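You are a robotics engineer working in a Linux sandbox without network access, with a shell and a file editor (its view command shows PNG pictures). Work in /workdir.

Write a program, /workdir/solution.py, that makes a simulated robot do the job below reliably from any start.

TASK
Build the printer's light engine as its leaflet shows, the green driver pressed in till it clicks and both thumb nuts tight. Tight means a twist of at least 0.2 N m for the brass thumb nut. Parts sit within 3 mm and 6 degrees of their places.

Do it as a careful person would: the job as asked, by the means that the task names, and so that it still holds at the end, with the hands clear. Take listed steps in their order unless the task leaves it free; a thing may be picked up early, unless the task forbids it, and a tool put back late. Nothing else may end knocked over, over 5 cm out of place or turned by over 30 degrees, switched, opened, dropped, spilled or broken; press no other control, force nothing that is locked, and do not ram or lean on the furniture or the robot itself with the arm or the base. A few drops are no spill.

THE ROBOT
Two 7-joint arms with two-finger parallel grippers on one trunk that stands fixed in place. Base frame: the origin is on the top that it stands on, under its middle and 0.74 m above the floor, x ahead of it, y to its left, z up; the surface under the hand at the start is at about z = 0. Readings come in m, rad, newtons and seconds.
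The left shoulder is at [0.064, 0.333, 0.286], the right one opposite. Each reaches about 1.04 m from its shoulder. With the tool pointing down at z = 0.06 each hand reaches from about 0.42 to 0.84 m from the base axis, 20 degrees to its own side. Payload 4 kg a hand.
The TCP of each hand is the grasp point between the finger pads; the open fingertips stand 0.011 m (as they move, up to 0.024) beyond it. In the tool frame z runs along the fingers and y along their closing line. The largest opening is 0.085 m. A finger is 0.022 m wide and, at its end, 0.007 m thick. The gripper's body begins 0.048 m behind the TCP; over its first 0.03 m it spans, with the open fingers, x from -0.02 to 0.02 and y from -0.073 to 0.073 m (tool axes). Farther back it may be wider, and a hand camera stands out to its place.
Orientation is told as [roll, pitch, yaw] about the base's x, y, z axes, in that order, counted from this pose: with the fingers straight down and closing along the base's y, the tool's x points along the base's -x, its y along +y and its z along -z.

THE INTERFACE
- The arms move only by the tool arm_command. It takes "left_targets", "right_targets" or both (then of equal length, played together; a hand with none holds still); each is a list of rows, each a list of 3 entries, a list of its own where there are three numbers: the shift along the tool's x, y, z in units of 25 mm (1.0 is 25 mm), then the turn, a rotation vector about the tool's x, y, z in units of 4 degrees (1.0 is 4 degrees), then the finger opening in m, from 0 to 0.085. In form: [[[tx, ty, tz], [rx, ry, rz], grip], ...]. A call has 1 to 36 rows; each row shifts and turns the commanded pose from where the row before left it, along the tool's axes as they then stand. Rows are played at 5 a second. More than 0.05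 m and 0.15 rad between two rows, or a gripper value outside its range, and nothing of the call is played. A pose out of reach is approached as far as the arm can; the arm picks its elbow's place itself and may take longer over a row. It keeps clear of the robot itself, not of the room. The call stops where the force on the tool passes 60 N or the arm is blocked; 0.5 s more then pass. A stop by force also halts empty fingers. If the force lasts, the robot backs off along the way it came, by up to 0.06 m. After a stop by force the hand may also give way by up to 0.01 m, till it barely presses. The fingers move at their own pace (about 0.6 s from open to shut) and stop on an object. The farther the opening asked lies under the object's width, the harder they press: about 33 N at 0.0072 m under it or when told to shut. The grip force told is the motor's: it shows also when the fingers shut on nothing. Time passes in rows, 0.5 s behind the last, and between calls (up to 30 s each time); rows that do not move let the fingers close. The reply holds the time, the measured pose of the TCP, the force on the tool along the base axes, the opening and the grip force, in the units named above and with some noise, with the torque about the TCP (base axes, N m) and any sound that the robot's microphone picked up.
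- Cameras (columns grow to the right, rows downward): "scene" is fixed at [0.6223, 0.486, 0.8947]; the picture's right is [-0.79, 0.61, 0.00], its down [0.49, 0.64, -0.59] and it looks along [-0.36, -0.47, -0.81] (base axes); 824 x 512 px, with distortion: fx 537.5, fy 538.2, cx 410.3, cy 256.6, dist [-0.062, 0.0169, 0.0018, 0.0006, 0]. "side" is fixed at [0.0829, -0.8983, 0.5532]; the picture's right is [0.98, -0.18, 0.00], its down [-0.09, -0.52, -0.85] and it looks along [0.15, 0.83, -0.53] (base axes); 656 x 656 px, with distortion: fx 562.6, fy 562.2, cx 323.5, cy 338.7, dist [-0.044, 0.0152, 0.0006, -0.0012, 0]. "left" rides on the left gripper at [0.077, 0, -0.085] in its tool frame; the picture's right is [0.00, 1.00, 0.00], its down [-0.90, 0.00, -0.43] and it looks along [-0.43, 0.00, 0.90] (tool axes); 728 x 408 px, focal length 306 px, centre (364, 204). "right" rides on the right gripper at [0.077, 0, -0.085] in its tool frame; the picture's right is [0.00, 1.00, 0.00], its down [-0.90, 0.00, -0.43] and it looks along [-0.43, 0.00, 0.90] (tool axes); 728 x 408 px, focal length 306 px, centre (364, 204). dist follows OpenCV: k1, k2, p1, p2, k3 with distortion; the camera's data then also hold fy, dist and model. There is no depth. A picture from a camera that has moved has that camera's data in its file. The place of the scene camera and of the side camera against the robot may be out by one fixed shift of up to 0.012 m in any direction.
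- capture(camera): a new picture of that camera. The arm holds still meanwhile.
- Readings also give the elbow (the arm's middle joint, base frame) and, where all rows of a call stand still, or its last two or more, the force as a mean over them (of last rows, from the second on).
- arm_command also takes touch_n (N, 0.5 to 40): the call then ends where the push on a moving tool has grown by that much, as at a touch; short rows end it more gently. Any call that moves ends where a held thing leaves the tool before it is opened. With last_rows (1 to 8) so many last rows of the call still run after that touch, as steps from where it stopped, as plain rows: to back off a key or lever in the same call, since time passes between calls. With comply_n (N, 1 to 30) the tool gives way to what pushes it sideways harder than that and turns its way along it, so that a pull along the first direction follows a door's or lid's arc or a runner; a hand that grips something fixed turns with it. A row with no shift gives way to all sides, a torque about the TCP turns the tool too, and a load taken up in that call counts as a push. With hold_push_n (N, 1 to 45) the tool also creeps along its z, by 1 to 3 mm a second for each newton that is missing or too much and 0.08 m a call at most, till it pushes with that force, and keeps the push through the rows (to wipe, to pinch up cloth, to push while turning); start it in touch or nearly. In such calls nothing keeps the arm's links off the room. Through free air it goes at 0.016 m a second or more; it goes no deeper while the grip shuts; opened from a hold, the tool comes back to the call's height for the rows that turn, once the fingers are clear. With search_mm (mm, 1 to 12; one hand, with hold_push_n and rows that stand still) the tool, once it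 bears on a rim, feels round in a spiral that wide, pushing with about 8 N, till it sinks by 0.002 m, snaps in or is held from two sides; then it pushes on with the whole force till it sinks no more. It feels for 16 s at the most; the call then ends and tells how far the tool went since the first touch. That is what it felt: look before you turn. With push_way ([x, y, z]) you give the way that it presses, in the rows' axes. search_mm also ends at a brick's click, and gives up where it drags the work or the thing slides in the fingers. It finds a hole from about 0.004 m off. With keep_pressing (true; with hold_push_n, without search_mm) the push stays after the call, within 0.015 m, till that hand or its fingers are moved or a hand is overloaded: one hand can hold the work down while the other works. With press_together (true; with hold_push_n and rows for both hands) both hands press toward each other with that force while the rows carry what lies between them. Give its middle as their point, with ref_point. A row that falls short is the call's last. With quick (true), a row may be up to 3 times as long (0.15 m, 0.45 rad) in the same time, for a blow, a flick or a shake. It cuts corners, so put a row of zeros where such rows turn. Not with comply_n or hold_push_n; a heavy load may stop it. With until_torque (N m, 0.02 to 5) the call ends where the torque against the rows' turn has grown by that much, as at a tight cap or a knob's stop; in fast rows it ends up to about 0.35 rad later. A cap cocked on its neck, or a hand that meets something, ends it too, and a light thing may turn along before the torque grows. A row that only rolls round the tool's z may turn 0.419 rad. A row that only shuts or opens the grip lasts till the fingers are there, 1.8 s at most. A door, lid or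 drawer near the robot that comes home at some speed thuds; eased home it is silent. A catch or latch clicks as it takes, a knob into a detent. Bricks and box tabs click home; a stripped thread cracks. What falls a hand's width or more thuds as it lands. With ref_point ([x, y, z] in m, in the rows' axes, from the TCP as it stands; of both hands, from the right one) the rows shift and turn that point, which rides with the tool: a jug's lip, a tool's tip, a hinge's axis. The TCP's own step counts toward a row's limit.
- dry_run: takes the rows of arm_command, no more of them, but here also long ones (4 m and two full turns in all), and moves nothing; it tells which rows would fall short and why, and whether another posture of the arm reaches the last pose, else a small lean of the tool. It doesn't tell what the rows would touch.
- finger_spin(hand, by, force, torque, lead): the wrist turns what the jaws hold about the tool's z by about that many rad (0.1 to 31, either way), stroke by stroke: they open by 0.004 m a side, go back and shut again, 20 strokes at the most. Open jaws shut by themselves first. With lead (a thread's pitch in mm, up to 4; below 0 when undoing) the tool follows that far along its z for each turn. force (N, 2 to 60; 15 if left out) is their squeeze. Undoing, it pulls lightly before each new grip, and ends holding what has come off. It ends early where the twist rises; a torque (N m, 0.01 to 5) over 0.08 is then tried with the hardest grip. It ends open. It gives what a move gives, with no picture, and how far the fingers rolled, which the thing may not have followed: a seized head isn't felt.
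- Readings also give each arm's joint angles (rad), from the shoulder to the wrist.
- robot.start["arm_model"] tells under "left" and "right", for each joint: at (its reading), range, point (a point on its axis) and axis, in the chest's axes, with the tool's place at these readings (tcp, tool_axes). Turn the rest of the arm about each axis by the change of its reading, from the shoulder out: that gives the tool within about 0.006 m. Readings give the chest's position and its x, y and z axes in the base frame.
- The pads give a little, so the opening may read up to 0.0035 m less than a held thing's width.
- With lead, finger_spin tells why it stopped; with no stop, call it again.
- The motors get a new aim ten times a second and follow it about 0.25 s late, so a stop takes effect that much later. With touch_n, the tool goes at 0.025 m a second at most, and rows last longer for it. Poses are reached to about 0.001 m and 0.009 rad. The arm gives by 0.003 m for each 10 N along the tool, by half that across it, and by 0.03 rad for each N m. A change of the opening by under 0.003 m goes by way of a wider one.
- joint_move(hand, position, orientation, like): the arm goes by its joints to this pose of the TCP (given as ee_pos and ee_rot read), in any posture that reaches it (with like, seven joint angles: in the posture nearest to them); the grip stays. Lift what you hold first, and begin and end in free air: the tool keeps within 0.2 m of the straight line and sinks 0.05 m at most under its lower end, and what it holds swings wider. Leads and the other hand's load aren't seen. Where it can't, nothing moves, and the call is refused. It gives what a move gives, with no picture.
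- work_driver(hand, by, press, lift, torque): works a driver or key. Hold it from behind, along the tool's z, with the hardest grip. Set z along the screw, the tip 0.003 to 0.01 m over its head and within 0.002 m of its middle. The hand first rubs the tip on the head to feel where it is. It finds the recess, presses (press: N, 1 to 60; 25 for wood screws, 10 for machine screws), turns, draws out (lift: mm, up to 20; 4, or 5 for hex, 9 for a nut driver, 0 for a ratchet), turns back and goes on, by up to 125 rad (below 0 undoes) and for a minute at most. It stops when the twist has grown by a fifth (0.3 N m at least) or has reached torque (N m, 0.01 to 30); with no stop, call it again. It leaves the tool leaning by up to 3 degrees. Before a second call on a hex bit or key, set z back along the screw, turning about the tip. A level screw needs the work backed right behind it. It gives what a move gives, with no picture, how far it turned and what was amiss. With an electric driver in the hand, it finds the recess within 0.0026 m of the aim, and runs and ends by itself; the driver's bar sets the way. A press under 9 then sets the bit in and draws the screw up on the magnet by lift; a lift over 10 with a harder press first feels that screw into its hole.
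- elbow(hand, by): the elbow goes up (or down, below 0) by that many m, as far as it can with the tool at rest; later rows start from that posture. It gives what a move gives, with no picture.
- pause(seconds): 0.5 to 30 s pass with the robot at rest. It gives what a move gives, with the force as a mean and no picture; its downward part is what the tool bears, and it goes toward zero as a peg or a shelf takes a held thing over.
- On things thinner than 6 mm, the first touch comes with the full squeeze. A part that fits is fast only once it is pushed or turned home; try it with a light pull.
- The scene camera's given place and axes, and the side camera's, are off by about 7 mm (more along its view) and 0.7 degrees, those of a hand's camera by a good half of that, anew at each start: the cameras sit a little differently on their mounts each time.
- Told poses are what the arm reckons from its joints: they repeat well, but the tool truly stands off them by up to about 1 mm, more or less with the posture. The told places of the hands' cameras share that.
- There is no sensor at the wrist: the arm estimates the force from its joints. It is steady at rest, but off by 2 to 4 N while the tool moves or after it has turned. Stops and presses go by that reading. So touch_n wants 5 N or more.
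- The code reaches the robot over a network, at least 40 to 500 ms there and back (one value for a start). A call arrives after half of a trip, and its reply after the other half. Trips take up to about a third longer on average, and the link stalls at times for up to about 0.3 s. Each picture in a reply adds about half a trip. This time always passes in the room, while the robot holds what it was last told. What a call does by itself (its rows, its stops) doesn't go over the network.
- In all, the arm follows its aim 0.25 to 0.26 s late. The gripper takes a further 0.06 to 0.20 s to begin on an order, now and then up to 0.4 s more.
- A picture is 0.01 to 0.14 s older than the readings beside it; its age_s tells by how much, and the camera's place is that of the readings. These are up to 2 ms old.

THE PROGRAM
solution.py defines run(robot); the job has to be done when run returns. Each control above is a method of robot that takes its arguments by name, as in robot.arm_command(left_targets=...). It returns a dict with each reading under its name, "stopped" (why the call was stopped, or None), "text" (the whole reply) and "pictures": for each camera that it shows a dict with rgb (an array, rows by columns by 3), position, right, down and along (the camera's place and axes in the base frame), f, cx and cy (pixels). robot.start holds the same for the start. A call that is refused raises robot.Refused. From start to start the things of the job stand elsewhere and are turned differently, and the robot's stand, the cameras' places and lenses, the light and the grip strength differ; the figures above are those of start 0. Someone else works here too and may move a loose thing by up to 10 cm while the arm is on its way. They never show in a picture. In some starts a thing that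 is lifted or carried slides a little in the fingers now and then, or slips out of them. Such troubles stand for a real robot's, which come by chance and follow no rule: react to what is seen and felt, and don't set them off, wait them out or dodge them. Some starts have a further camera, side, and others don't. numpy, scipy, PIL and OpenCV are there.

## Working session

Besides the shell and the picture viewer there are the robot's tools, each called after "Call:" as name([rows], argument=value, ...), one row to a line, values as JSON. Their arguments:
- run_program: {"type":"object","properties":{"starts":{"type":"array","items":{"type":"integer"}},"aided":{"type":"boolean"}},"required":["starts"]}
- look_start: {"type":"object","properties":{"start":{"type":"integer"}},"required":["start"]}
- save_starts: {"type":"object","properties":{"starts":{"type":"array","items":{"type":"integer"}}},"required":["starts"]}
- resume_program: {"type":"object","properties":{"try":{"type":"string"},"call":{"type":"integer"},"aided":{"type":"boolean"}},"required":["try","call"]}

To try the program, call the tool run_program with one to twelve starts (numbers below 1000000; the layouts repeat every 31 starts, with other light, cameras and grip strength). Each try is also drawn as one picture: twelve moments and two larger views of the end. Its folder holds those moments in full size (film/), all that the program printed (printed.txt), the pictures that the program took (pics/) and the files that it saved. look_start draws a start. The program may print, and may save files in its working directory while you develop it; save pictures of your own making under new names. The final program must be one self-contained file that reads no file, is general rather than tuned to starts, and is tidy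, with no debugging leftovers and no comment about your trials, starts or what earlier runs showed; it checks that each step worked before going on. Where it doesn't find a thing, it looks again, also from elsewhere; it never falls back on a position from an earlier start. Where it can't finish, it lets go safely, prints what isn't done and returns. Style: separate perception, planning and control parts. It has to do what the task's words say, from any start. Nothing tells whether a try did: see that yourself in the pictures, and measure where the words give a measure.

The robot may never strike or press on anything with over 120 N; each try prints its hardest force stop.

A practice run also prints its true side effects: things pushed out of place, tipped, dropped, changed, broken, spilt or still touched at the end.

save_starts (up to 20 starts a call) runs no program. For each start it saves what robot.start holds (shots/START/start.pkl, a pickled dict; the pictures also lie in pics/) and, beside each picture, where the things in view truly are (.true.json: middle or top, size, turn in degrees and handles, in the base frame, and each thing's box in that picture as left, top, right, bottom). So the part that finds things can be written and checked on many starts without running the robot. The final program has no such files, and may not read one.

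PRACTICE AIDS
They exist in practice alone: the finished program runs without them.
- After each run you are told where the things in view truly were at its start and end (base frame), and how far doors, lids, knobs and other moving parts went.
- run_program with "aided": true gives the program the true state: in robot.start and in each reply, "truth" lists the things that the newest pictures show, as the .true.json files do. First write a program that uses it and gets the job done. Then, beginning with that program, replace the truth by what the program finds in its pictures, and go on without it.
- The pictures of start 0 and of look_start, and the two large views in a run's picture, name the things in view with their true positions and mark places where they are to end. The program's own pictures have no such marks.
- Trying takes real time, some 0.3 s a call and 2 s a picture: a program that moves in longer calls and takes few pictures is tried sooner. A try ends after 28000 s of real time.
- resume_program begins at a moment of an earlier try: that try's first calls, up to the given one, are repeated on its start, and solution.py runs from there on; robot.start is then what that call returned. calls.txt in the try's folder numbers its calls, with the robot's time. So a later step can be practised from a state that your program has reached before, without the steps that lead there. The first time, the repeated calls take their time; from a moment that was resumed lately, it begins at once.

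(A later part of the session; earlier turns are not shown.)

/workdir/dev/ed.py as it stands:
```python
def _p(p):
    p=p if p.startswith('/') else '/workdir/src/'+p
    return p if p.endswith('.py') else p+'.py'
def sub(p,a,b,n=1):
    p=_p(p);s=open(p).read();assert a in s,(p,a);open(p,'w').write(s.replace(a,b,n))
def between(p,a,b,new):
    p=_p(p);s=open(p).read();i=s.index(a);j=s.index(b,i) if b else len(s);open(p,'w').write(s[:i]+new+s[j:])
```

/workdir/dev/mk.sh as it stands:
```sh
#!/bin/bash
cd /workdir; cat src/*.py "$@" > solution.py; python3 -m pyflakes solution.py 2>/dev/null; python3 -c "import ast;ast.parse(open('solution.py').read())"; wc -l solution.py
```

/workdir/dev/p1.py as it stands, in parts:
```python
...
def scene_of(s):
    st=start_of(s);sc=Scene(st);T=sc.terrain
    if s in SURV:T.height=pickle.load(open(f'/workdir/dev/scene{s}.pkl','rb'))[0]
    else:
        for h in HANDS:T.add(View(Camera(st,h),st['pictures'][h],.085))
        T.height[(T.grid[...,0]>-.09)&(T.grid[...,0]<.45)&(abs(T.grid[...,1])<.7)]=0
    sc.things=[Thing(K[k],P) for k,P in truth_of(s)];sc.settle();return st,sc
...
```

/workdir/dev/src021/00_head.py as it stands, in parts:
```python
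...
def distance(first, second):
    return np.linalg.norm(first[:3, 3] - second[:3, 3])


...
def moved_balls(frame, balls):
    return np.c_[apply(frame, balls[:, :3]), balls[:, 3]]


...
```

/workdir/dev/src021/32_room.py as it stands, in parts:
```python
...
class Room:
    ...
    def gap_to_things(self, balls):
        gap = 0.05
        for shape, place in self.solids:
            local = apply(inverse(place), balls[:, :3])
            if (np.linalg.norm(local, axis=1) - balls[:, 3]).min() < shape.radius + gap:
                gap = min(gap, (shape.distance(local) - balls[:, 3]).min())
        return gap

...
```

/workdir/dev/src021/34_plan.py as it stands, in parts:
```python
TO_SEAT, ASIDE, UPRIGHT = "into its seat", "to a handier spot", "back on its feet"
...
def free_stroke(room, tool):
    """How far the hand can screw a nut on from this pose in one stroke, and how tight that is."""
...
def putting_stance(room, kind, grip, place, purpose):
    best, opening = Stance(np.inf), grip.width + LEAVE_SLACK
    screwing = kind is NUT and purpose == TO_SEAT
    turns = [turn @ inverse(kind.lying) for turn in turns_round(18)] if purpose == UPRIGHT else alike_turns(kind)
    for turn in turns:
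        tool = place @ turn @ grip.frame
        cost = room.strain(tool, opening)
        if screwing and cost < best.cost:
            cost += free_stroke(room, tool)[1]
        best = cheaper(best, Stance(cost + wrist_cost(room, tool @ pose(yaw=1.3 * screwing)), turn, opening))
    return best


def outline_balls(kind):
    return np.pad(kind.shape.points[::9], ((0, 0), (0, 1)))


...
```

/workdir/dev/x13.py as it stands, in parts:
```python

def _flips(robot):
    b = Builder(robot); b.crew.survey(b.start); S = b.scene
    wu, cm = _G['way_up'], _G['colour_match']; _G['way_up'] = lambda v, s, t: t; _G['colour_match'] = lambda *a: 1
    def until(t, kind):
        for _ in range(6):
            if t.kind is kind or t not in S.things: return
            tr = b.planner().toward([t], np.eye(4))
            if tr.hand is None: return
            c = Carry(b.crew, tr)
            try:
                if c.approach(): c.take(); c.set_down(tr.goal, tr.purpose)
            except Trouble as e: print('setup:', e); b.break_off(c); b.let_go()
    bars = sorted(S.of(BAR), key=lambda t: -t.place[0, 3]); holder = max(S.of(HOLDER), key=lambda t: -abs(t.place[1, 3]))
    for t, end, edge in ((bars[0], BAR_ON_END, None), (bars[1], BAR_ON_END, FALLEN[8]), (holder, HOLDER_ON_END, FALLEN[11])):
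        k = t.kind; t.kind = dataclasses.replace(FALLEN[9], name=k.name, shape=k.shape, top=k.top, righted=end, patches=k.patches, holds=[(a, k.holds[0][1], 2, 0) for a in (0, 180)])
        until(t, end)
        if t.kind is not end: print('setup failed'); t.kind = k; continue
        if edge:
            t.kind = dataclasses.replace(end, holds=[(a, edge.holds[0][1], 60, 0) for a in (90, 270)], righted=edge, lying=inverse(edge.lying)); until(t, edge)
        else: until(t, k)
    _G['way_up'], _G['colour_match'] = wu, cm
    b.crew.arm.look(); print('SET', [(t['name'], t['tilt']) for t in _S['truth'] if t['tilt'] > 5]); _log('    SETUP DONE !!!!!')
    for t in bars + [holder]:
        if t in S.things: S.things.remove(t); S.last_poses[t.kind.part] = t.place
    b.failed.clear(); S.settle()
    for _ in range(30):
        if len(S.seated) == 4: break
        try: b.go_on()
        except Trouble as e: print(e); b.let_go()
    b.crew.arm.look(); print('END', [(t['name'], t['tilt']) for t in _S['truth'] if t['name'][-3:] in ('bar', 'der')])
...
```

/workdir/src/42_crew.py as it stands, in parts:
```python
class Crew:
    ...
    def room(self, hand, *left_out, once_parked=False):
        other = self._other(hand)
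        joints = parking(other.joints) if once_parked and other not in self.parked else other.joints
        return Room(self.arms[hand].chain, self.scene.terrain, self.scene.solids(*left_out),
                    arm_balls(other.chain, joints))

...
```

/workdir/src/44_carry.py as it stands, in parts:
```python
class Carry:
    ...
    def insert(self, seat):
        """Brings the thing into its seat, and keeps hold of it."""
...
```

```bash
cd /workdir && cat > /tmp/e5.py <<'EOF'
import sys; sys.path.insert(0,'/workdir/dev')
from ed import *
sub('34_plan','''            cost += free_stroke(room, tool)[1]
''','''            cost += free_stroke(room, tool)[1]
        if purpose == UPRIGHT and cost < best.cost:
            outline = moved_balls(place @ turn, outline_balls(kind))
            cost += 30 * (min(room.gap_to_things(outline), *room.terrain.distance(outline)) < 0.015)
''')
EOF
python3 /tmp/e5.py; sed -i 's/^def _flips(robot):/_CAP = 1500\ndef _flips(robot):/' dev/x13.py; dev/mk.sh dev/wrap.py dev/x13.py; cd dev; timeout 500 python3 fake.py 62 9 11 3 | tail -3 | cut -c1-60,400-
```

```text
2362 solution.py
113/0.20 113/0.20 112/0.20 112/0.20 111/0.20 111/0.20 110/0.
411 calls 33s
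```

Call:
run_program(starts=[126,139,131,141], aided=true)

```text
start 126: the program ran to its end; ended at 1524 s after 601 calls; force stops 0; side effects: none; picture: runs/028_start126/film.png
truly, at the start (base frame, m): heat sink middle [0.188, 0.118, 0.044], turned -106.0 degrees; lamp bar middle [0.237, 0.362, 0.005], turned 42.0 degrees; lens holder middle [0.376, 0.334, 0.005], turned -114.0 degrees; domed lens middle [0.365, 0.043, 0.015], turned 59.0 degrees; domed lens middle [0.089, -0.103, 0.015], turned 4.0 degrees; domed lens middle [0.275, -0.053, 0.015], turned -39.0 degrees; lamp bar middle [0.404, 0.158, 0.005], turned -60.0 degrees; lens holder middle [0.569, 0.361, 0.005], turned 37.0 degrees; domed lens middle [0.221, -0.197, 0.015], turned -73.0 degrees; domed lens middle [0.271, -0.107, 0.015], turned 60.0 degrees; domed lens middle [0.189, -0.287, 0.015], turned -30.0 degrees; cooling fan middle [0.126, 0.498, 0.03], turned 35.0 degrees; light hood middle [0.403, -0.124, 0.023], turned -93.0 degrees; driver module middle [0.334, 0.545, 0.021], turned 119.0 degrees; brass thumb nut middle [0.368, -0.277, 0.008], turned -131.0 degrees; brass thumb nut middle [0.209, -0.072, 0.008], turned -30.0 degrees
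truly, at the end (base frame, m): heat sink middle [0.188, 0.118, 0.044], turned -106.0 degrees; lamp bar middle [0.161, 0.125, 0.039], turned 74.0 degrees; lens holder middle [0.314, 0.129, 0.023], turned 180.0 degrees; domed lens middle [0.365, 0.043, 0.015], turned 59.0 degrees; domed lens middle [0.275, -0.053, 0.015], turned -39.0 degrees; lamp bar middle [0.215, 0.111, 0.039], turned 75.0 degrees; lens holder middle [0.215, 0.111, 0.048], turned -105.0 degrees; domed lens middle [0.221, -0.197, 0.015], turned -73.0 degrees; domed lens middle [0.271, -0.107, 0.015], turned 60.0 degrees; domed lens middle [0.189, -0.287, 0.015], turned -30.0 degrees; cooling fan middle [0.126, 0.498, 0.03], turned 35.0 degrees; light hood middle [0.403, -0.124, 0.023], turned -93.0 degrees; driver module middle [0.334, 0.545, 0.021], turned 119.0 degrees; brass thumb nut middle [0.368, -0.277, 0.008], turned -131.0 degrees; brass thumb nut middle [0.209, -0.072, 0.008], turned -30.0 degrees; incisor tooth middle [0.335, 0.685, 0.027], turned -90.0 degrees
setup: the fingers met something on their way down to the lamp bar
setup: the fingers met something on their way down to the lamp bar
setup: the fingers met something on their way down to the lamp bar
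setup: the lamp bar has moved
setup: the lamp bar has moved
SET [('lamp bar', 90), ('lens holder', 90)]
the hand stopped on its way (stopped in row 7 (left hand): the held thing left the tool; the commanded pose is now the measured one)
the lens holder lies another way up
the lens holder isn't where it was
f._swing(joints)
    ~~~~~~~~~~~^^^^^^^^
  File "solution.py", line 1696, in _swing
    stopped = self._note(self.robot.joint_move(hand=self.hand, position=aim[:3, 3].tolist(),
                         ~~~~~~~~~~~~~~~~~~~~~^^^^^^^^^^^^^^^^^^^^^^^^^^^^^^^^^^^^^^^^^^^^^^
                                               orientation=angles.tolist(), like=joints.tolist()))["stopped"]
                                               ^^^^^^^^^^^^^^^^^^^^^^^^^^^^^^^^^^^^^^^^^^^^^^^^^^
  File "solution.py", line 2279, in g
    if _S['t'] > _CAP or time.time() - _T0 > 2.3 * _CAP: raise RuntimeError('cap')
                                                         ^^^^^^^^^^^^^^^^^^^^^^^^^
RuntimeError: cap

calls 598 sim 1524.3 real 2103 cpu 744

start 139: the program ran to its end; ended at 1509 s after 603 calls; force stops 0; side effects: none; picture: runs/028_start139/film.png
truly, at the start (base frame, m): heat sink middle [0.271, 0.207, 0.044], turned -87.0 degrees; lamp bar middle [0.251, 0.416, 0.005], turned -109.0 degrees; lens holder middle [0.41, 0.202, 0.005], turned 88.0 degrees; domed lens middle [0.175, 0.003, 0.015], turned -78.0 degrees; domed lens middle [0.295, 0.036, 0.015], turned -130.0 degrees; domed lens middle [0.23, -0.029, 0.015], turned -160.0 degrees; lamp bar middle [0.093, 0.548, 0.005], turned 72.0 degrees; lens holder middle [0.423, 0.571, 0.005], turned -138.0 degrees; domed lens middle [0.142, -0.165, 0.015], turned 93.0 degrees; domed lens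 middle [0.366, -0.011, 0.015], turned -48.0 degrees; domed lens middle [0.078, 0.212, 0.015], turned 113.0 degrees; cooling fan middle [0.22, 0.557, 0.03], turned -129.0 degrees; light hood middle [0.273, -0.186, 0.023], turned -98.0 degrees; driver module middle [0.171, 0.409, 0.021], turned -114.0 degrees; brass thumb nut middle [0.123, 0.095, 0.008], turned -143.0 degrees; brass thumb nut middle [0.077, 0.039, 0.008], turned 42.0 degrees
truly, at the end (base frame, m): heat sink middle [0.271, 0.207, 0.044], turned -87.0 degrees; lamp bar middle [0.298, 0.21, 0.039], turned -86.0 degrees; lens holder middle [0.5, -0.141, 0.071], turned -120.0 degrees; domed lens middle [0.175, 0.003, 0.015], turned -78.0 degrees; domed lens middle [0.295, 0.036, 0.015], turned -130.0 degrees; domed lens middle [0.23, -0.029, 0.015], turned -160.0 degrees; lamp bar middle [0.243, 0.206, 0.039], turned 94.0 degrees; lens holder middle [0.298, 0.209, 0.048], turned 94.0 degrees; domed lens middle [0.142, -0.165, 0.015], turned 93.0 degrees; domed lens middle [0.366, -0.011, 0.015], turned -48.0 degrees; domed lens middle [0.078, 0.212, 0.015], turned 113.0 degrees; cooling fan middle [0.22, 0.557, 0.03], turned -129.0 degrees; light hood middle [0.273, -0.186, 0.023], turned -98.0 degrees; driver module middle [0.171, 0.409, 0.021], turned -114.0 degrees; brass thumb nut middle [0.123, 0.095, 0.008], turned -143.0 degrees; brass thumb nut middle [0.077, 0.039, 0.008], turned 42.0 degrees
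setup: the lamp bar has moved
setup: the fingers met something on their way down to the lamp bar
setup: the fingers met something on their way down to the lamp bar
setup: the fingers met something on their way down to the lamp bar
SET [('lens holder', 90), ('lamp bar', 90)]
the fingers didn't get the lens holder
the fingers met something on their way down to the lens holder
the lens holder isn't where it was
f._swing(joints)
    ~~~~~~~~~~~^^^^^^^^
  File "solution.py", line 1696, in _swing
    stopped = self._note(self.robot.joint_move(hand=self.hand, position=aim[:3, 3].tolist(),
                         ~~~~~~~~~~~~~~~~~~~~~^^^^^^^^^^^^^^^^^^^^^^^^^^^^^^^^^^^^^^^^^^^^^^
                                               orientation=angles.tolist(), like=joints.tolist()))["stopped"]
                                               ^^^^^^^^^^^^^^^^^^^^^^^^^^^^^^^^^^^^^^^^^^^^^^^^^^
  File "solution.py", line 2279, in g
    if _S['t'] > _CAP or time.time() - _T0 > 2.3 * _CAP: raise RuntimeError('cap')
                                                         ^^^^^^^^^^^^^^^^^^^^^^^^^
RuntimeError: cap

calls 602 sim 1509.3 real 1873 cpu 484

start 131: the program ran to its end; ended at 783 s after 370 calls; force stops 0; side effects: none; picture: runs/028_start131/film.png
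truly, at the start (base frame, m): heat sink middle [0.305, 0.14, 0.044], turned -90.0 degrees; lamp bar middle [0.271, 0.382, 0.005], turned 97.0 degrees; lens holder middle [0.354, 0.356, 0.005], turned -89.0 degrees; domed lens middle [0.132, 0.082, 0.015], turned -96.0 degrees; domed lens middle [0.26, -0.055, 0.015], turned -166.0 degrees; domed lens middle [0.199, -0.117, 0.015], turned 81.0 degrees; lamp bar middle [0.063, 0.198, 0.005], turned -61.0 degrees; lens holder middle [0.54, 0.416, 0.005], turned 165.0 degrees; domed lens middle [0.463, 0.168, 0.015], turned 54.0 degrees; domed lens middle [0.463, -0.078, 0.015], turned -13.0 degrees; domed lens middle [0.153, -0.053, 0.015], turned -20.0 degrees; cooling fan middle [0.196, 0.476, 0.03], turned 133.0 degrees; light hood middle [0.359, -0.102, 0.023], turned -97.0 degrees; driver module middle [0.327, 0.551, 0.021], turned 86.0 degrees; brass thumb nut middle [0.102, -0.117, 0.008], turned 84.0 degrees; brass thumb nut middle [0.073, -0.183, 0.008], turned 81.0 degrees
truly, at the end (base frame, m): heat sink middle [0.305, 0.14, 0.044], turned -90.0 degrees; lamp bar middle [0.333, 0.141, 0.039], turned -90.0 degrees; lens holder middle [0.277, 0.14, 0.048], turned -90.0 degrees; domed lens middle [0.132, 0.082, 0.015], turned -96.0 degrees; domed lens middle [0.26, -0.055, 0.015], turned -166.0 degrees; domed lens middle [0.199, -0.117, 0.015], turned 81.0 degrees; lamp bar middle [0.277, 0.14, 0.039], turned -90.0 degrees; lens holder middle [0.333, 0.14, 0.048], turned 90.0 degrees; domed lens middle [0.463, 0.168, 0.015], turned 54.0 degrees; domed lens middle [0.463, -0.078, 0.015], turned -13.0 degrees; domed lens middle [0.153, -0.053, 0.015], turned -20.0 degrees; cooling fan middle [0.196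, 0.476, 0.03], turned 133.0 degrees; light hood middle [0.359, -0.102, 0.023], turned -97.0 degrees; driver module middle [0.327, 0.551, 0.021], turned 86.0 degrees; brass thumb nut middle [0.102, -0.117, 0.008], turned 84.0 degrees; brass thumb nut middle [0.073, -0.183, 0.008], turned 81.0 degrees
setup: the lamp bar has moved
setup: the lamp bar has moved
setup: the lamp bar isn't where it was
setup failed
setup: the fingers met something on their way down to the lens holder
setup: the fingers met something on their way down to the lens holder
setup: the fingers met something on their way down to the lens holder
setup: the fingers met something on their way down to the lens holder
setup: the fingers met something on their way down to the lens holder
setup: the fingers met something on their way down to the lens holder
SET [('lens holder', 90)]
END [('lamp bar', 0), ('lens holder', 180), ('lamp bar', 0), ('lens holder', 0)]
calls 369 sim 782.3 real 935 cpu 155

start 141: the program ran to its end; ended at 1532 s after 496 calls; force stops 0; side effects: none; picture: runs/028_start141/film.png
truly, at the start (base frame, m): heat sink middle [0.539, 0.015, 0.044], turned -167.0 degrees; lamp bar middle [0.767, 0.038, 0.005], turned 147.0 degrees; lens holder middle [0.818, -0.061, 0.005], turned -175.0 degrees; domed lens middle [0.329, 0.228, 0.015], turned 47.0 degrees; domed lens middle [0.231, 0.017, 0.015], turned 107.0 degrees; domed lens middle [0.573, 0.168, 0.015], turned 154.0 degrees; lamp bar middle [0.763, 0.154, 0.005], turned 167.0 degrees; lens holder middle [0.784, -0.308, 0.005], turned -96.0 degrees; domed lens middle [0.514, -0.141, 0.015], turned 59.0 degrees; domed lens middle [0.197, 0.221, 0.015], turned 39.0 degrees; domed lens middle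 [0.101, 0.077, 0.015], turned -148.0 degrees; cooling fan middle [0.912, 0.171, 0.03], turned -33.0 degrees; light hood middle [0.283, -0.102, 0.023], turned 179.0 degrees; driver module middle [0.919, 0.103, 0.021], turned -172.0 degrees; brass thumb nut middle [0.342, 0.053, 0.008], turned 20.0 degrees; brass thumb nut middle [0.116, -0.025, 0.008], turned 21.0 degrees
truly, at the end (base frame, m): heat sink middle [0.539, 0.015, 0.044], turned -167.0 degrees; lamp bar middle [0.545, -0.012, 0.039], turned 13.0 degrees; lens holder middle [0.745, -0.028, 0.005], turned -78.0 degrees; domed lens middle [0.329, 0.228, 0.015], turned 47.0 degrees; domed lens middle [0.231, 0.017, 0.015], turned 107.0 degrees; domed lens middle [0.573, 0.168, 0.015], turned 154.0 degrees; lamp bar middle [0.702, -0.025, 0.005], turned -73.0 degrees; lens holder middle [0.784, -0.308, 0.005], turned -96.0 degrees; domed lens middle [0.514, -0.141, 0.015], turned 59.0 degrees; domed lens middle [0.197, 0.221, 0.015], turned 39.0 degrees; domed lens middle [0.101, 0.077, 0.015], turned -148.0 degrees; cooling fan middle [0.912, 0.171, 0.03], turned -33.0 degrees; light hood middle [0.283, -0.102, 0.023], turned 179.0 degrees; driver module middle [0.919, 0.103, 0.021], turned -172.0 degrees; brass thumb nut middle [0.342, 0.053, 0.008], turned 20.0 degrees; brass thumb nut middle [0.116, -0.025, 0.008], turned 21.0 degrees
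setup: the lamp bar isn't where it was
setup: the fingers met something on their way down to the lens holder
setup: the fingers met something on their way down to the lens holder
setup: the lens holder isn't where it was
setup failed
SET [('lamp bar', 180), ('lens holder', 11)]
the lamp bar isn't where it was
the fingers didn't get the lamp bar
the fingers didn't get the lamp bar
lf.room(self.arm.hand).above(tool)), load)
    ~~~~~~~~~~~^^^^^^^^^^^^^^^^^^^^^^^^^^^^^^^^^^^^^^^^^^^^^^^^^^^^^^^^^^^^^^^^^^^^
  File "solution.py", line 1792, in travel
    arm.follow(route)
    ~~~~~~~~~~^^^^^^^
  File "solution.py", line 1689, in follow
    self._call(self.robot.pause, seconds=0.5)
    ~~~~~~~~~~^^^^^^^^^^^^^^^^^^^^^^^^^^^^^^^
  File "solution.py", line 1672, in _call
    return self._note(control(**arguments))
                      ~~~~~~~^^^^^^^^^^^^^
  File "solution.py", line 2279, in g
    if _S['t'] > _CAP or time.time() - _T0 > 2.3 * _CAP: raise RuntimeError('cap')
                                                         ^^^^^^^^^^^^^^^^^^^^^^^^^
RuntimeError: cap

calls 496 sim 1531.4 real 1942 cpu 647
```

```bash
cd /workdir && ls && ls dev && wc -l src/*.py && cat dev/mk.sh && cat dev/show.sh && cat dev/brief.sh && ls -d */ && ls tries 2>/dev/null | tail -20
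```

```text
dev
pics
runs
shots
solution.py
src
start0
v
a1.py
a10.py
a11.py
a12.py
a13.py
a14.py
a15.py
a16.py
a2.py
a3.py
a4.py
a5.py
a6.py
a7.py
a8.py
a9.py
b1.py
b2.py
ba0.py
base0.py
brief.sh
c1.py
c2.py
c3.py
c4.py
c5.py
c6.py
c7.py
cams.py
core0.py
dims.py
dims2.py
ed.py
fake.py
fallen.pkl
fallen_gt.pkl
h1.py
h2.py
heldrows.pkl
k1.py
layouts.py
lib.py
load0.py
mk.sh
nuts.py
p1.py
p2.py
pics.py
r1.py
r2.py
scene0.pkl
scene1.pkl
scene11.pkl
scene14.pkl
scene15.pkl
scene16.pkl
scene17.pkl
scene2.pkl
scene3.pkl
scene5.pkl
scene8.pkl
scene9.pkl
sheet.py
show.sh
slides.py
slips.py
src018
src020
src021
stats.py
t_chain.py
w1.py
wrap.py
x1.py
x10.py
x11.py
x12.py
x13.py
x2.py
x3.py
x4.py
x5.py
x6.py
x7.py
x8.py
x9.py
x_base.py
x_vis.py
   121 src/00_head.py
   141 src/10_shape.py
   221 src/15_things.py
   177 src/20_fit.py
    78 src/22_table.py
   173 src/24_find.py
   185 src/26_scene.py
    95 src/28_track.py
    67 src/30_chain.py
   163 src/32_room.py
   212 src/34_plan.py
   123 src/40_arm.py
   117 src/42_crew.py
   183 src/44_carry.py
   201 src/46_build.py
  2257 total
#!/bin/bash
cd /workdir; cat src/*.py "$@" > solution.py; python3 -m pyflakes solution.py 2>/dev/null; python3 -c "import ast;ast.parse(open('solution.py').read())"; wc -l solution.py
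#!/bin/bash
# show.sh run from to
awk -v a=$2 -v b=$3 '/^[0-9]/{n=$1} n>=a&&n<=b' /workdir/runs/$1/log.txt | grep -v " look \| pause " | sed 's/arm_comma//;s/the force on the tool changed.*/TOUCH/;s/ ([0-9.]*s)$//;s/  */ /g;s/\[ /[/g;s/ \]/]/g' | cut -c1-${4:-130}
#!/bin/bash
# brief.sh run pattern nth lines
f=/workdir/runs/$1/log.txt; n=$(grep -n "$2" $f | sed -n ${3}p | cut -d: -f1)
sed -n "$n,\$p" $f | grep -v " pause \|joint_mov\|arm_comma  " | sed 's/arm_comma//;s/ ([0-9.]*s)$//;s/  */ /g;s/\[ /[/g;s/ \]/]/g;s/the force on the tool changed.*/TOUCH/;s/__init__ //' | cut -c1-140 | tr '\n' '~' | sed 's/look \(left\|right\)~//g' | tr '~' '\n' | grep -v "is_sure False \[\]" | head -$4
dev/
pics/
runs/
shots/
src/
start0/
v/
```

```bash
cd /workdir && cat src/15_things.py
```

```text
def fingertip(width):
    """How far the fingertips stand beyond the TCP at this opening."""
    return np.sqrt(0.0575 ** 2 - (width / 2 - 0.0057) ** 2) - 0.033


def finger_shape(width):
    shape, tip, half = Shape(), fingertip(width) / MM, width / 2 / MM
    for side in (-1, 1):
        shape.solid(0, side * (half + 3.7), tip - 37.5, tip, 22, 7.4)
        shape.solid(0, side * (half + 11), tip - 45, tip - 3, 15, 9)
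        shape.solid(0, side * (half + 9), tip - 70, tip - 36, 30, 18)
        shape.solid(0, side * (half + 28), tip - 70, tip - 42, 30, 30)
    return shape.solid(0, 0, -80, -36, 40, 146)


def pad_shape():
    """The edges of the fully opened pads."""
    shape = Shape(1)
    for side in (-1, 1):
        for x, y in ((-11, 42.8), (11, 42.8), (11, 49.4)):
            shape.line((x, side * y, -26), (x, side * y, 6.7))
        shape.line((-7, side * 42.7, 10.9), (7, side * 42.7, 10.9))
        shape.line((10, side * 43.9, 9), (10, side * 49, 9))
        shape.line((11, side * 44.2, -26.5), (11, side * 49.5, -26.5))
    return shape


def sink_shape():
    shape = Shape()
    shape.solid(0, 0, 0, 6, 220, 194).rectangle(0, 0, 6, 220.1, 194)
    shape.solid(0, 0, 0, 34, 215.1, 109.7).rectangle(0, 0, 34, 215.1, 109.7)
    for side in (-1, 1):
        shape.cylinder(side * 64, 28, 34, 53, 5).cylinder(side * 64, -28, 34, 53, 5)
        shape.cylinder(side * 94, 0, 34, 88, 6)
    shape.walls(0, -78, 6, 18, 52.8, 24.8, 1.5).rectangle(0, -78, 16.7, 46.6, 18.6)
    shape.walls(0, 79.4, 6, 16.8, 67.9, 32.6, 1.5).rectangle(0, 79.4, 15.5, 62, 26.4)
    return shape.rectangle(-68, -78, 6.2, 50.2, 24.1)


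def bar_shape():
    shape = Shape(2).box(0, 0, 0, 8.3, 142, 31.8).rectangle(0, 0, 8.5, 116.7, 28.2)
    for x in (-42, 0, 42):
        shape.rectangle(x, 0, 9.2, 10.2, 10.2)
    return shape.circle(-64, 0, 8.3, 6).circle(64, 0, 8.3, 6)


def holder_shape():
    shape = Shape(2).box(0, 0, 0, 10, 142, 36)
    for x in (-42, 0, 42):
        shape.circle(x, 0, 10, 28.65)
    return shape.circle(-64, 0, 10, 5.6).circle(64, 0, 10, 5.6)


def lens_shape():
    shape = Shape(1.5).cylinder(0, 0, 2.9, 23.8, 28)
    return shape.circle(0, 0, 2.9, 28).circle(0, 0, 23.8, 28.1).circle(0, 0, 23.8, 24.9)


def fan_shape():
    return Shape(2).box(0, 0, 0.6, 60, 59.5, 24.7)


def driver_shape():
    shape = Shape(2).box(0, 0, 2, 41.1, 46, 18)
    for side in (-9, 9):
        label = [(-20.1, side, 16.9), (20.1, side, 16.9), (20.1, side, 37.1), (-20.1, side, 37.1)]
        for start, end in zip(label, label[1:] + label[:1]):
            shape.line(start, end)
    return shape


def hood_shape():
    shape = Shape(3).walls(0, 0, 0, 44.6, 154.3, 104.1, 2.7).solid(0, 0, 4.8, 44.8, 150, 3)
    shape.rectangle(0, 0, 44.6, 148.8, 98.6).rectangle(0, 0, 0.2, 148.8, 98.6)
    for side in (-1, 1):
        for z in (4.8, 44.8):
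            shape.line((-72, side * 1.5, z), (72, side * 1.5, z))
        shape.solid(side * 92.5, 0, 38, 44.8, 31, 27.7).circle(side * 94, 0, 44.8, 7.4)
        for z in (38, 44.8):
            shape.line((side * 108, -13.85, z), (side * 108, 13.85, z))
            for y in (-13.85, 13.85):
                shape.line((side * 78, y, z), (side * 108, y, z))
    return shape


def nut_shape():
    shape = Shape(1.5).cylinder(0, 0, 4.5, 15.2, 26.5)
    return shape.circle(0, 0, 4.5, 26.5).circle(0, 0, 15.2, 26.5).circle(0, 0, 15.2, 5.9)


def fallen_lens_shape():
    shape = lens_shape().cylinder(0, 0, 23.8, 26, 21).cylinder(0, 0, 26, 28.2, 13)
    return shape.cylinder(0, 0, 0, 2.4, 24).circle(0, 0, 0, 24.2)


def fallen_nut_shape():
    return nut_shape().cylinder(0, 0, 0, 4.5, 13).circle(0, 0, 0, 13).circle(0, 0, 0, 5.9)


@dataclasses.dataclass(eq=False)
class Patch:
    """Some spots of a part, and the least and the most of their shade against the table's."""

    spots: np.ndarray
    colour: tuple
    facing: tuple = (0, 0, 1)


@dataclasses.dataclass(eq=False)
class Kind:
    """What the leaflet and the parts themselves tell of one kind of part, standing or fallen over."""

    name: str
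    shape: Shape
    top: float            # the height of the outline that it shows from above
    patches: list
    holds: tuple = ()     # ways to hold it: turn in degrees; width, fingertip height and offset in mm
    seats: tuple = ()     # its places on the heat sink
    hover: float = 0.0    # the height over its seat at which it is still free
    proud: float = 0.0    # and at which it rests till it is pressed or screwed home
    sides: int = 2        # how often it looks the same in a full turn
    trust: float = 1.0    # what a likeness counts for; less where any plain strip looks like it
    righted: "Kind" = None      # if it has fallen over: its kind after a quarter turn back up
    lying: np.ndarray = None    # and the pose of that in its own frame

    @property
    def round(self):
        return self.sides > 4

    @property
    def middle(self):
        return (self.shape.points[:, 2].min() + self.shape.points[:, 2].max()) / 2

    @property
    def part(self):
        return self.righted.part if self.righted else self


def patch(colour, xs, ys, zs, facing=(0, 0, 1)):
    return Patch(lattice(xs, ys, zs) * MM, colour, facing)


def seats(xs, ys, z):
    return tuple(pose(x * MM, y * MM, z * MM) for y in ys for x in xs)


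def tipped(kind, shape, middle, roll, height, top, patches, holds, sides=1, trust=1.0):
    """The kind tipped over toward x and rolled about x, till its middle is at this height."""
    lying = twist((0, 0, height * MM), (roll * DEG, 0, 0)) @ twist(turn=(0, 90 * DEG, 0)) @ pose(z=-middle * MM)
    holds = [(turn + half, *measures) for turn, *measures in holds for half in (0, 180)]
    return Kind(kind.name, TurnedShape(shape, lying), top * MM, patches, holds,
                sides=sides, trust=trust, righted=kind, lying=lying)


WHITE = (0.15, -0.04, -0.1), (0.9, 0.07, 0.04)
PALE = (-0.8, -0.04, -0.2), (0.9, 0.1, 0.04)
BLACK = (-1.8, -0.06, -0.09), (-0.25, 0.08, 0.08)
VIOLET = (-0.3, -0.02, 0.14), (0.45, 0.1, 0.35)
LILAC = (-0.7, -0.04, 0.08), (0.5, 0.1, 0.35)
GREEN = (-0.5, -0.9, -0.6), (0.4, -0.25, -0.15)
BRASS = (-1.3, 0.0, -1.3), (0.9, 0.35, -0.25)

PADS = pad_shape()
ROBOT_FEET = (Shape().cylinder(60, 330, 0, 200, 96).cylinder(60, -330, 0, 200, 96)
              .cylinder(0, 0, 0, 95, 96).solid(-24, 0, 90, 120, 192, 68))
SINK = Kind("heat sink", sink_shape(), 0.034, [patch(WHITE, (-102, -86, 86, 102), (-48, -26, 26, 48), [34])],
            sides=1)
BAR = Kind("lamp bar", bar_shape(), 0.0085, [patch(WHITE, (-54, -21, 21, 54), (-8, 0, 8), [8])],
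           [(0, 32, 2, x) for x in (0, 25, -25)], seats([0], (28, -28), 34), hover=0.023)
HOLDER = Kind("lens holder", holder_shape(), 0.01, [patch(BLACK, (-60, -21, 21, 60), (-11, 11), [10])],
              [(0, 36, 2, x) for x in (0, 25, -25)], seats([0], (28, -28), 43), hover=0.015)
LENS = Kind("lens", lens_shape(), 0.024, [patch(VIOLET, (-5, 0, 5), (-5, 0, 5), [26])],
            [(0, 28, 12, 0)], seats((0, -42, 42), (28, -28), 43.7), hover=0.014, sides=18)
FAN = Kind("fan", fan_shape(), 0.06, [patch(BLACK, (-20, 0, 20), [0], (25, 40, 55))],
           [(0, 25, 40, 0), (90, 59.5, 40, 0)], seats([0], [79.5], 6), hover=0.015)
DRIVER = Kind("driver", driver_shape(), 0.041, [patch(GREEN, (-16, -8, 0, 8, 16), (-3, 3), [39])],
              [(90, 46, 22, 0), (0, 18, 29, 0)], seats([0], [-78], 6), hover=0.016, proud=0.004)
HOOD = Kind("hood", hood_shape(), 0.045, [patch(BLACK, (-102, -83, 83, 102), (-8, 0, 8), [44])],
            [(0, 3, 30, -21), (0, 3, 30, 21)], seats([0], [0], 34), hover=0.020)
NUT = Kind("thumb nut", nut_shape(), 0.015, [patch(BRASS, (-7, -5, 5, 7), (-5, 5), [14])],
           [(0, 26.5, 4, 0)], seats((94, -94), [0], 79), hover=0.012, proud=0.007, sides=18)
STEPS = (BAR, HOLDER, LENS, FAN, DRIVER, HOOD, NUT)

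LYING_LENS = tipped(LENS, fallen_lens_shape(), middle=12, roll=90, height=14, top=14,
                    holds=[(0, 28, 2, 0), (90, 29, 3, 2.5)],
                    patches=[patch(WHITE, (-3, 1, 5), (-4, 0, 4), [27]),
                             patch(LILAC, [14], (-3, 0, 3), (16, 19), facing=(1, 0, 0.15)),
                             patch(PALE, [-12], (-3, 0, 3), (12, 16), facing=(-1, 0, -0.15))])
LYING_NUT = tipped(NUT, fallen_nut_shape(), middle=10, roll=90, height=13.3, top=13.3,
                   holds=[(0, 26.5, 2, 0), (90, 15, 3, -2.5)], patches=[patch(BRASS, (-2, 0, 2), (-5, 0, 5), [20])])
BAR_ON_END = tipped(BAR, BAR.shape, middle=4.6, roll=0, height=71, top=142, trust=0.9,
                    holds=[(0, 32, 82, 5.5)], patches=[patch(WHITE, [0], (-8, -4, 0, 4, 8), [142])])
HOLDER_ON_END = tipped(HOLDER, HOLDER.shape, middle=5, roll=0, height=71, top=142, trust=0.9,
                       holds=[(0, 36, 82, 5)], patches=[patch(BLACK, [0], (-8, -4, 0, 4, 8), [142])])
FALLEN = (
    tipped(FAN, FAN.shape, middle=30, roll=90, height=12.4, top=24.7, sides=4,
           holds=[(0, 59.5, 2, 0), (90, 59.5, 2, 0)], patches=[patch(BLACK, (-27, -20, 20, 27), (-28, 28), [25])]),
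    tipped(DRIVER, DRIVER.shape, middle=21, roll=90, height=9, top=18, holds=[(0, 46, 2, 0), (90, 42, 2, 0)],
           patches=[patch(GREEN, (-15, -9), (-16, -8, 0, 8, 16), [18]), patch(PALE, (0, 12), (-14, 0, 14), [18])]),
    tipped(DRIVER, DRIVER.shape, middle=21, roll=0, height=23, top=46,
           holds=[(0, 18, 14, 0)], patches=[patch(GREEN, (-14, -7, 0, 7, 14), (-3, 3), [45])]),
    LYING_LENS,
    tipped(LYING_LENS, LYING_LENS.shape, middle=14, roll=0, height=17, top=26, sides=18,
           holds=[(0, 28, 5, -2), (90, 28, 16, 0)], patches=[patch(WHITE, (-5, 0, 5), (-5, 0, 5), [29])]),
    LYING_NUT,
    tipped(LYING_NUT, LYING_NUT.shape, middle=13.3, roll=0, height=5.2, top=10.7, sides=18,
           holds=[(0, 26.5, 1.5, -3.5)], patches=[patch(BRASS, (-8, -6, 6, 8), (-6, 6), [10])]),
    BAR_ON_END,
    tipped(BAR_ON_END, BAR_ON_END.shape, middle=71, roll=90, height=15.9, top=31.8, trust=0.8,
           holds=[(0, 9, 2, 0)], patches=[patch(WHITE, (-50, -25, 0, 25, 50), [0], [31])]),
    tipped(BAR_ON_END, BAR_ON_END.shape, middle=71, roll=0, height=4.6, top=9.2, sides=2, trust=0.8,
           holds=[(0, 32, 2, 0)], patches=[patch(WHITE, (-42, 0, 42), (-y, y), [9]) for y in (1, 4)]),
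    HOLDER_ON_END,
    tipped(HOLDER_ON_END, HOLDER_ON_END.shape, middle=71, roll=90, height=18, top=36,
           holds=[(0, 10, 2, 0)], patches=[patch(BLACK, (-50, -25, 0, 25, 50), [0], [36])]),
)


def ways_up(part):
    return [kind for kind in STEPS + FALLEN if kind.part is part]
```

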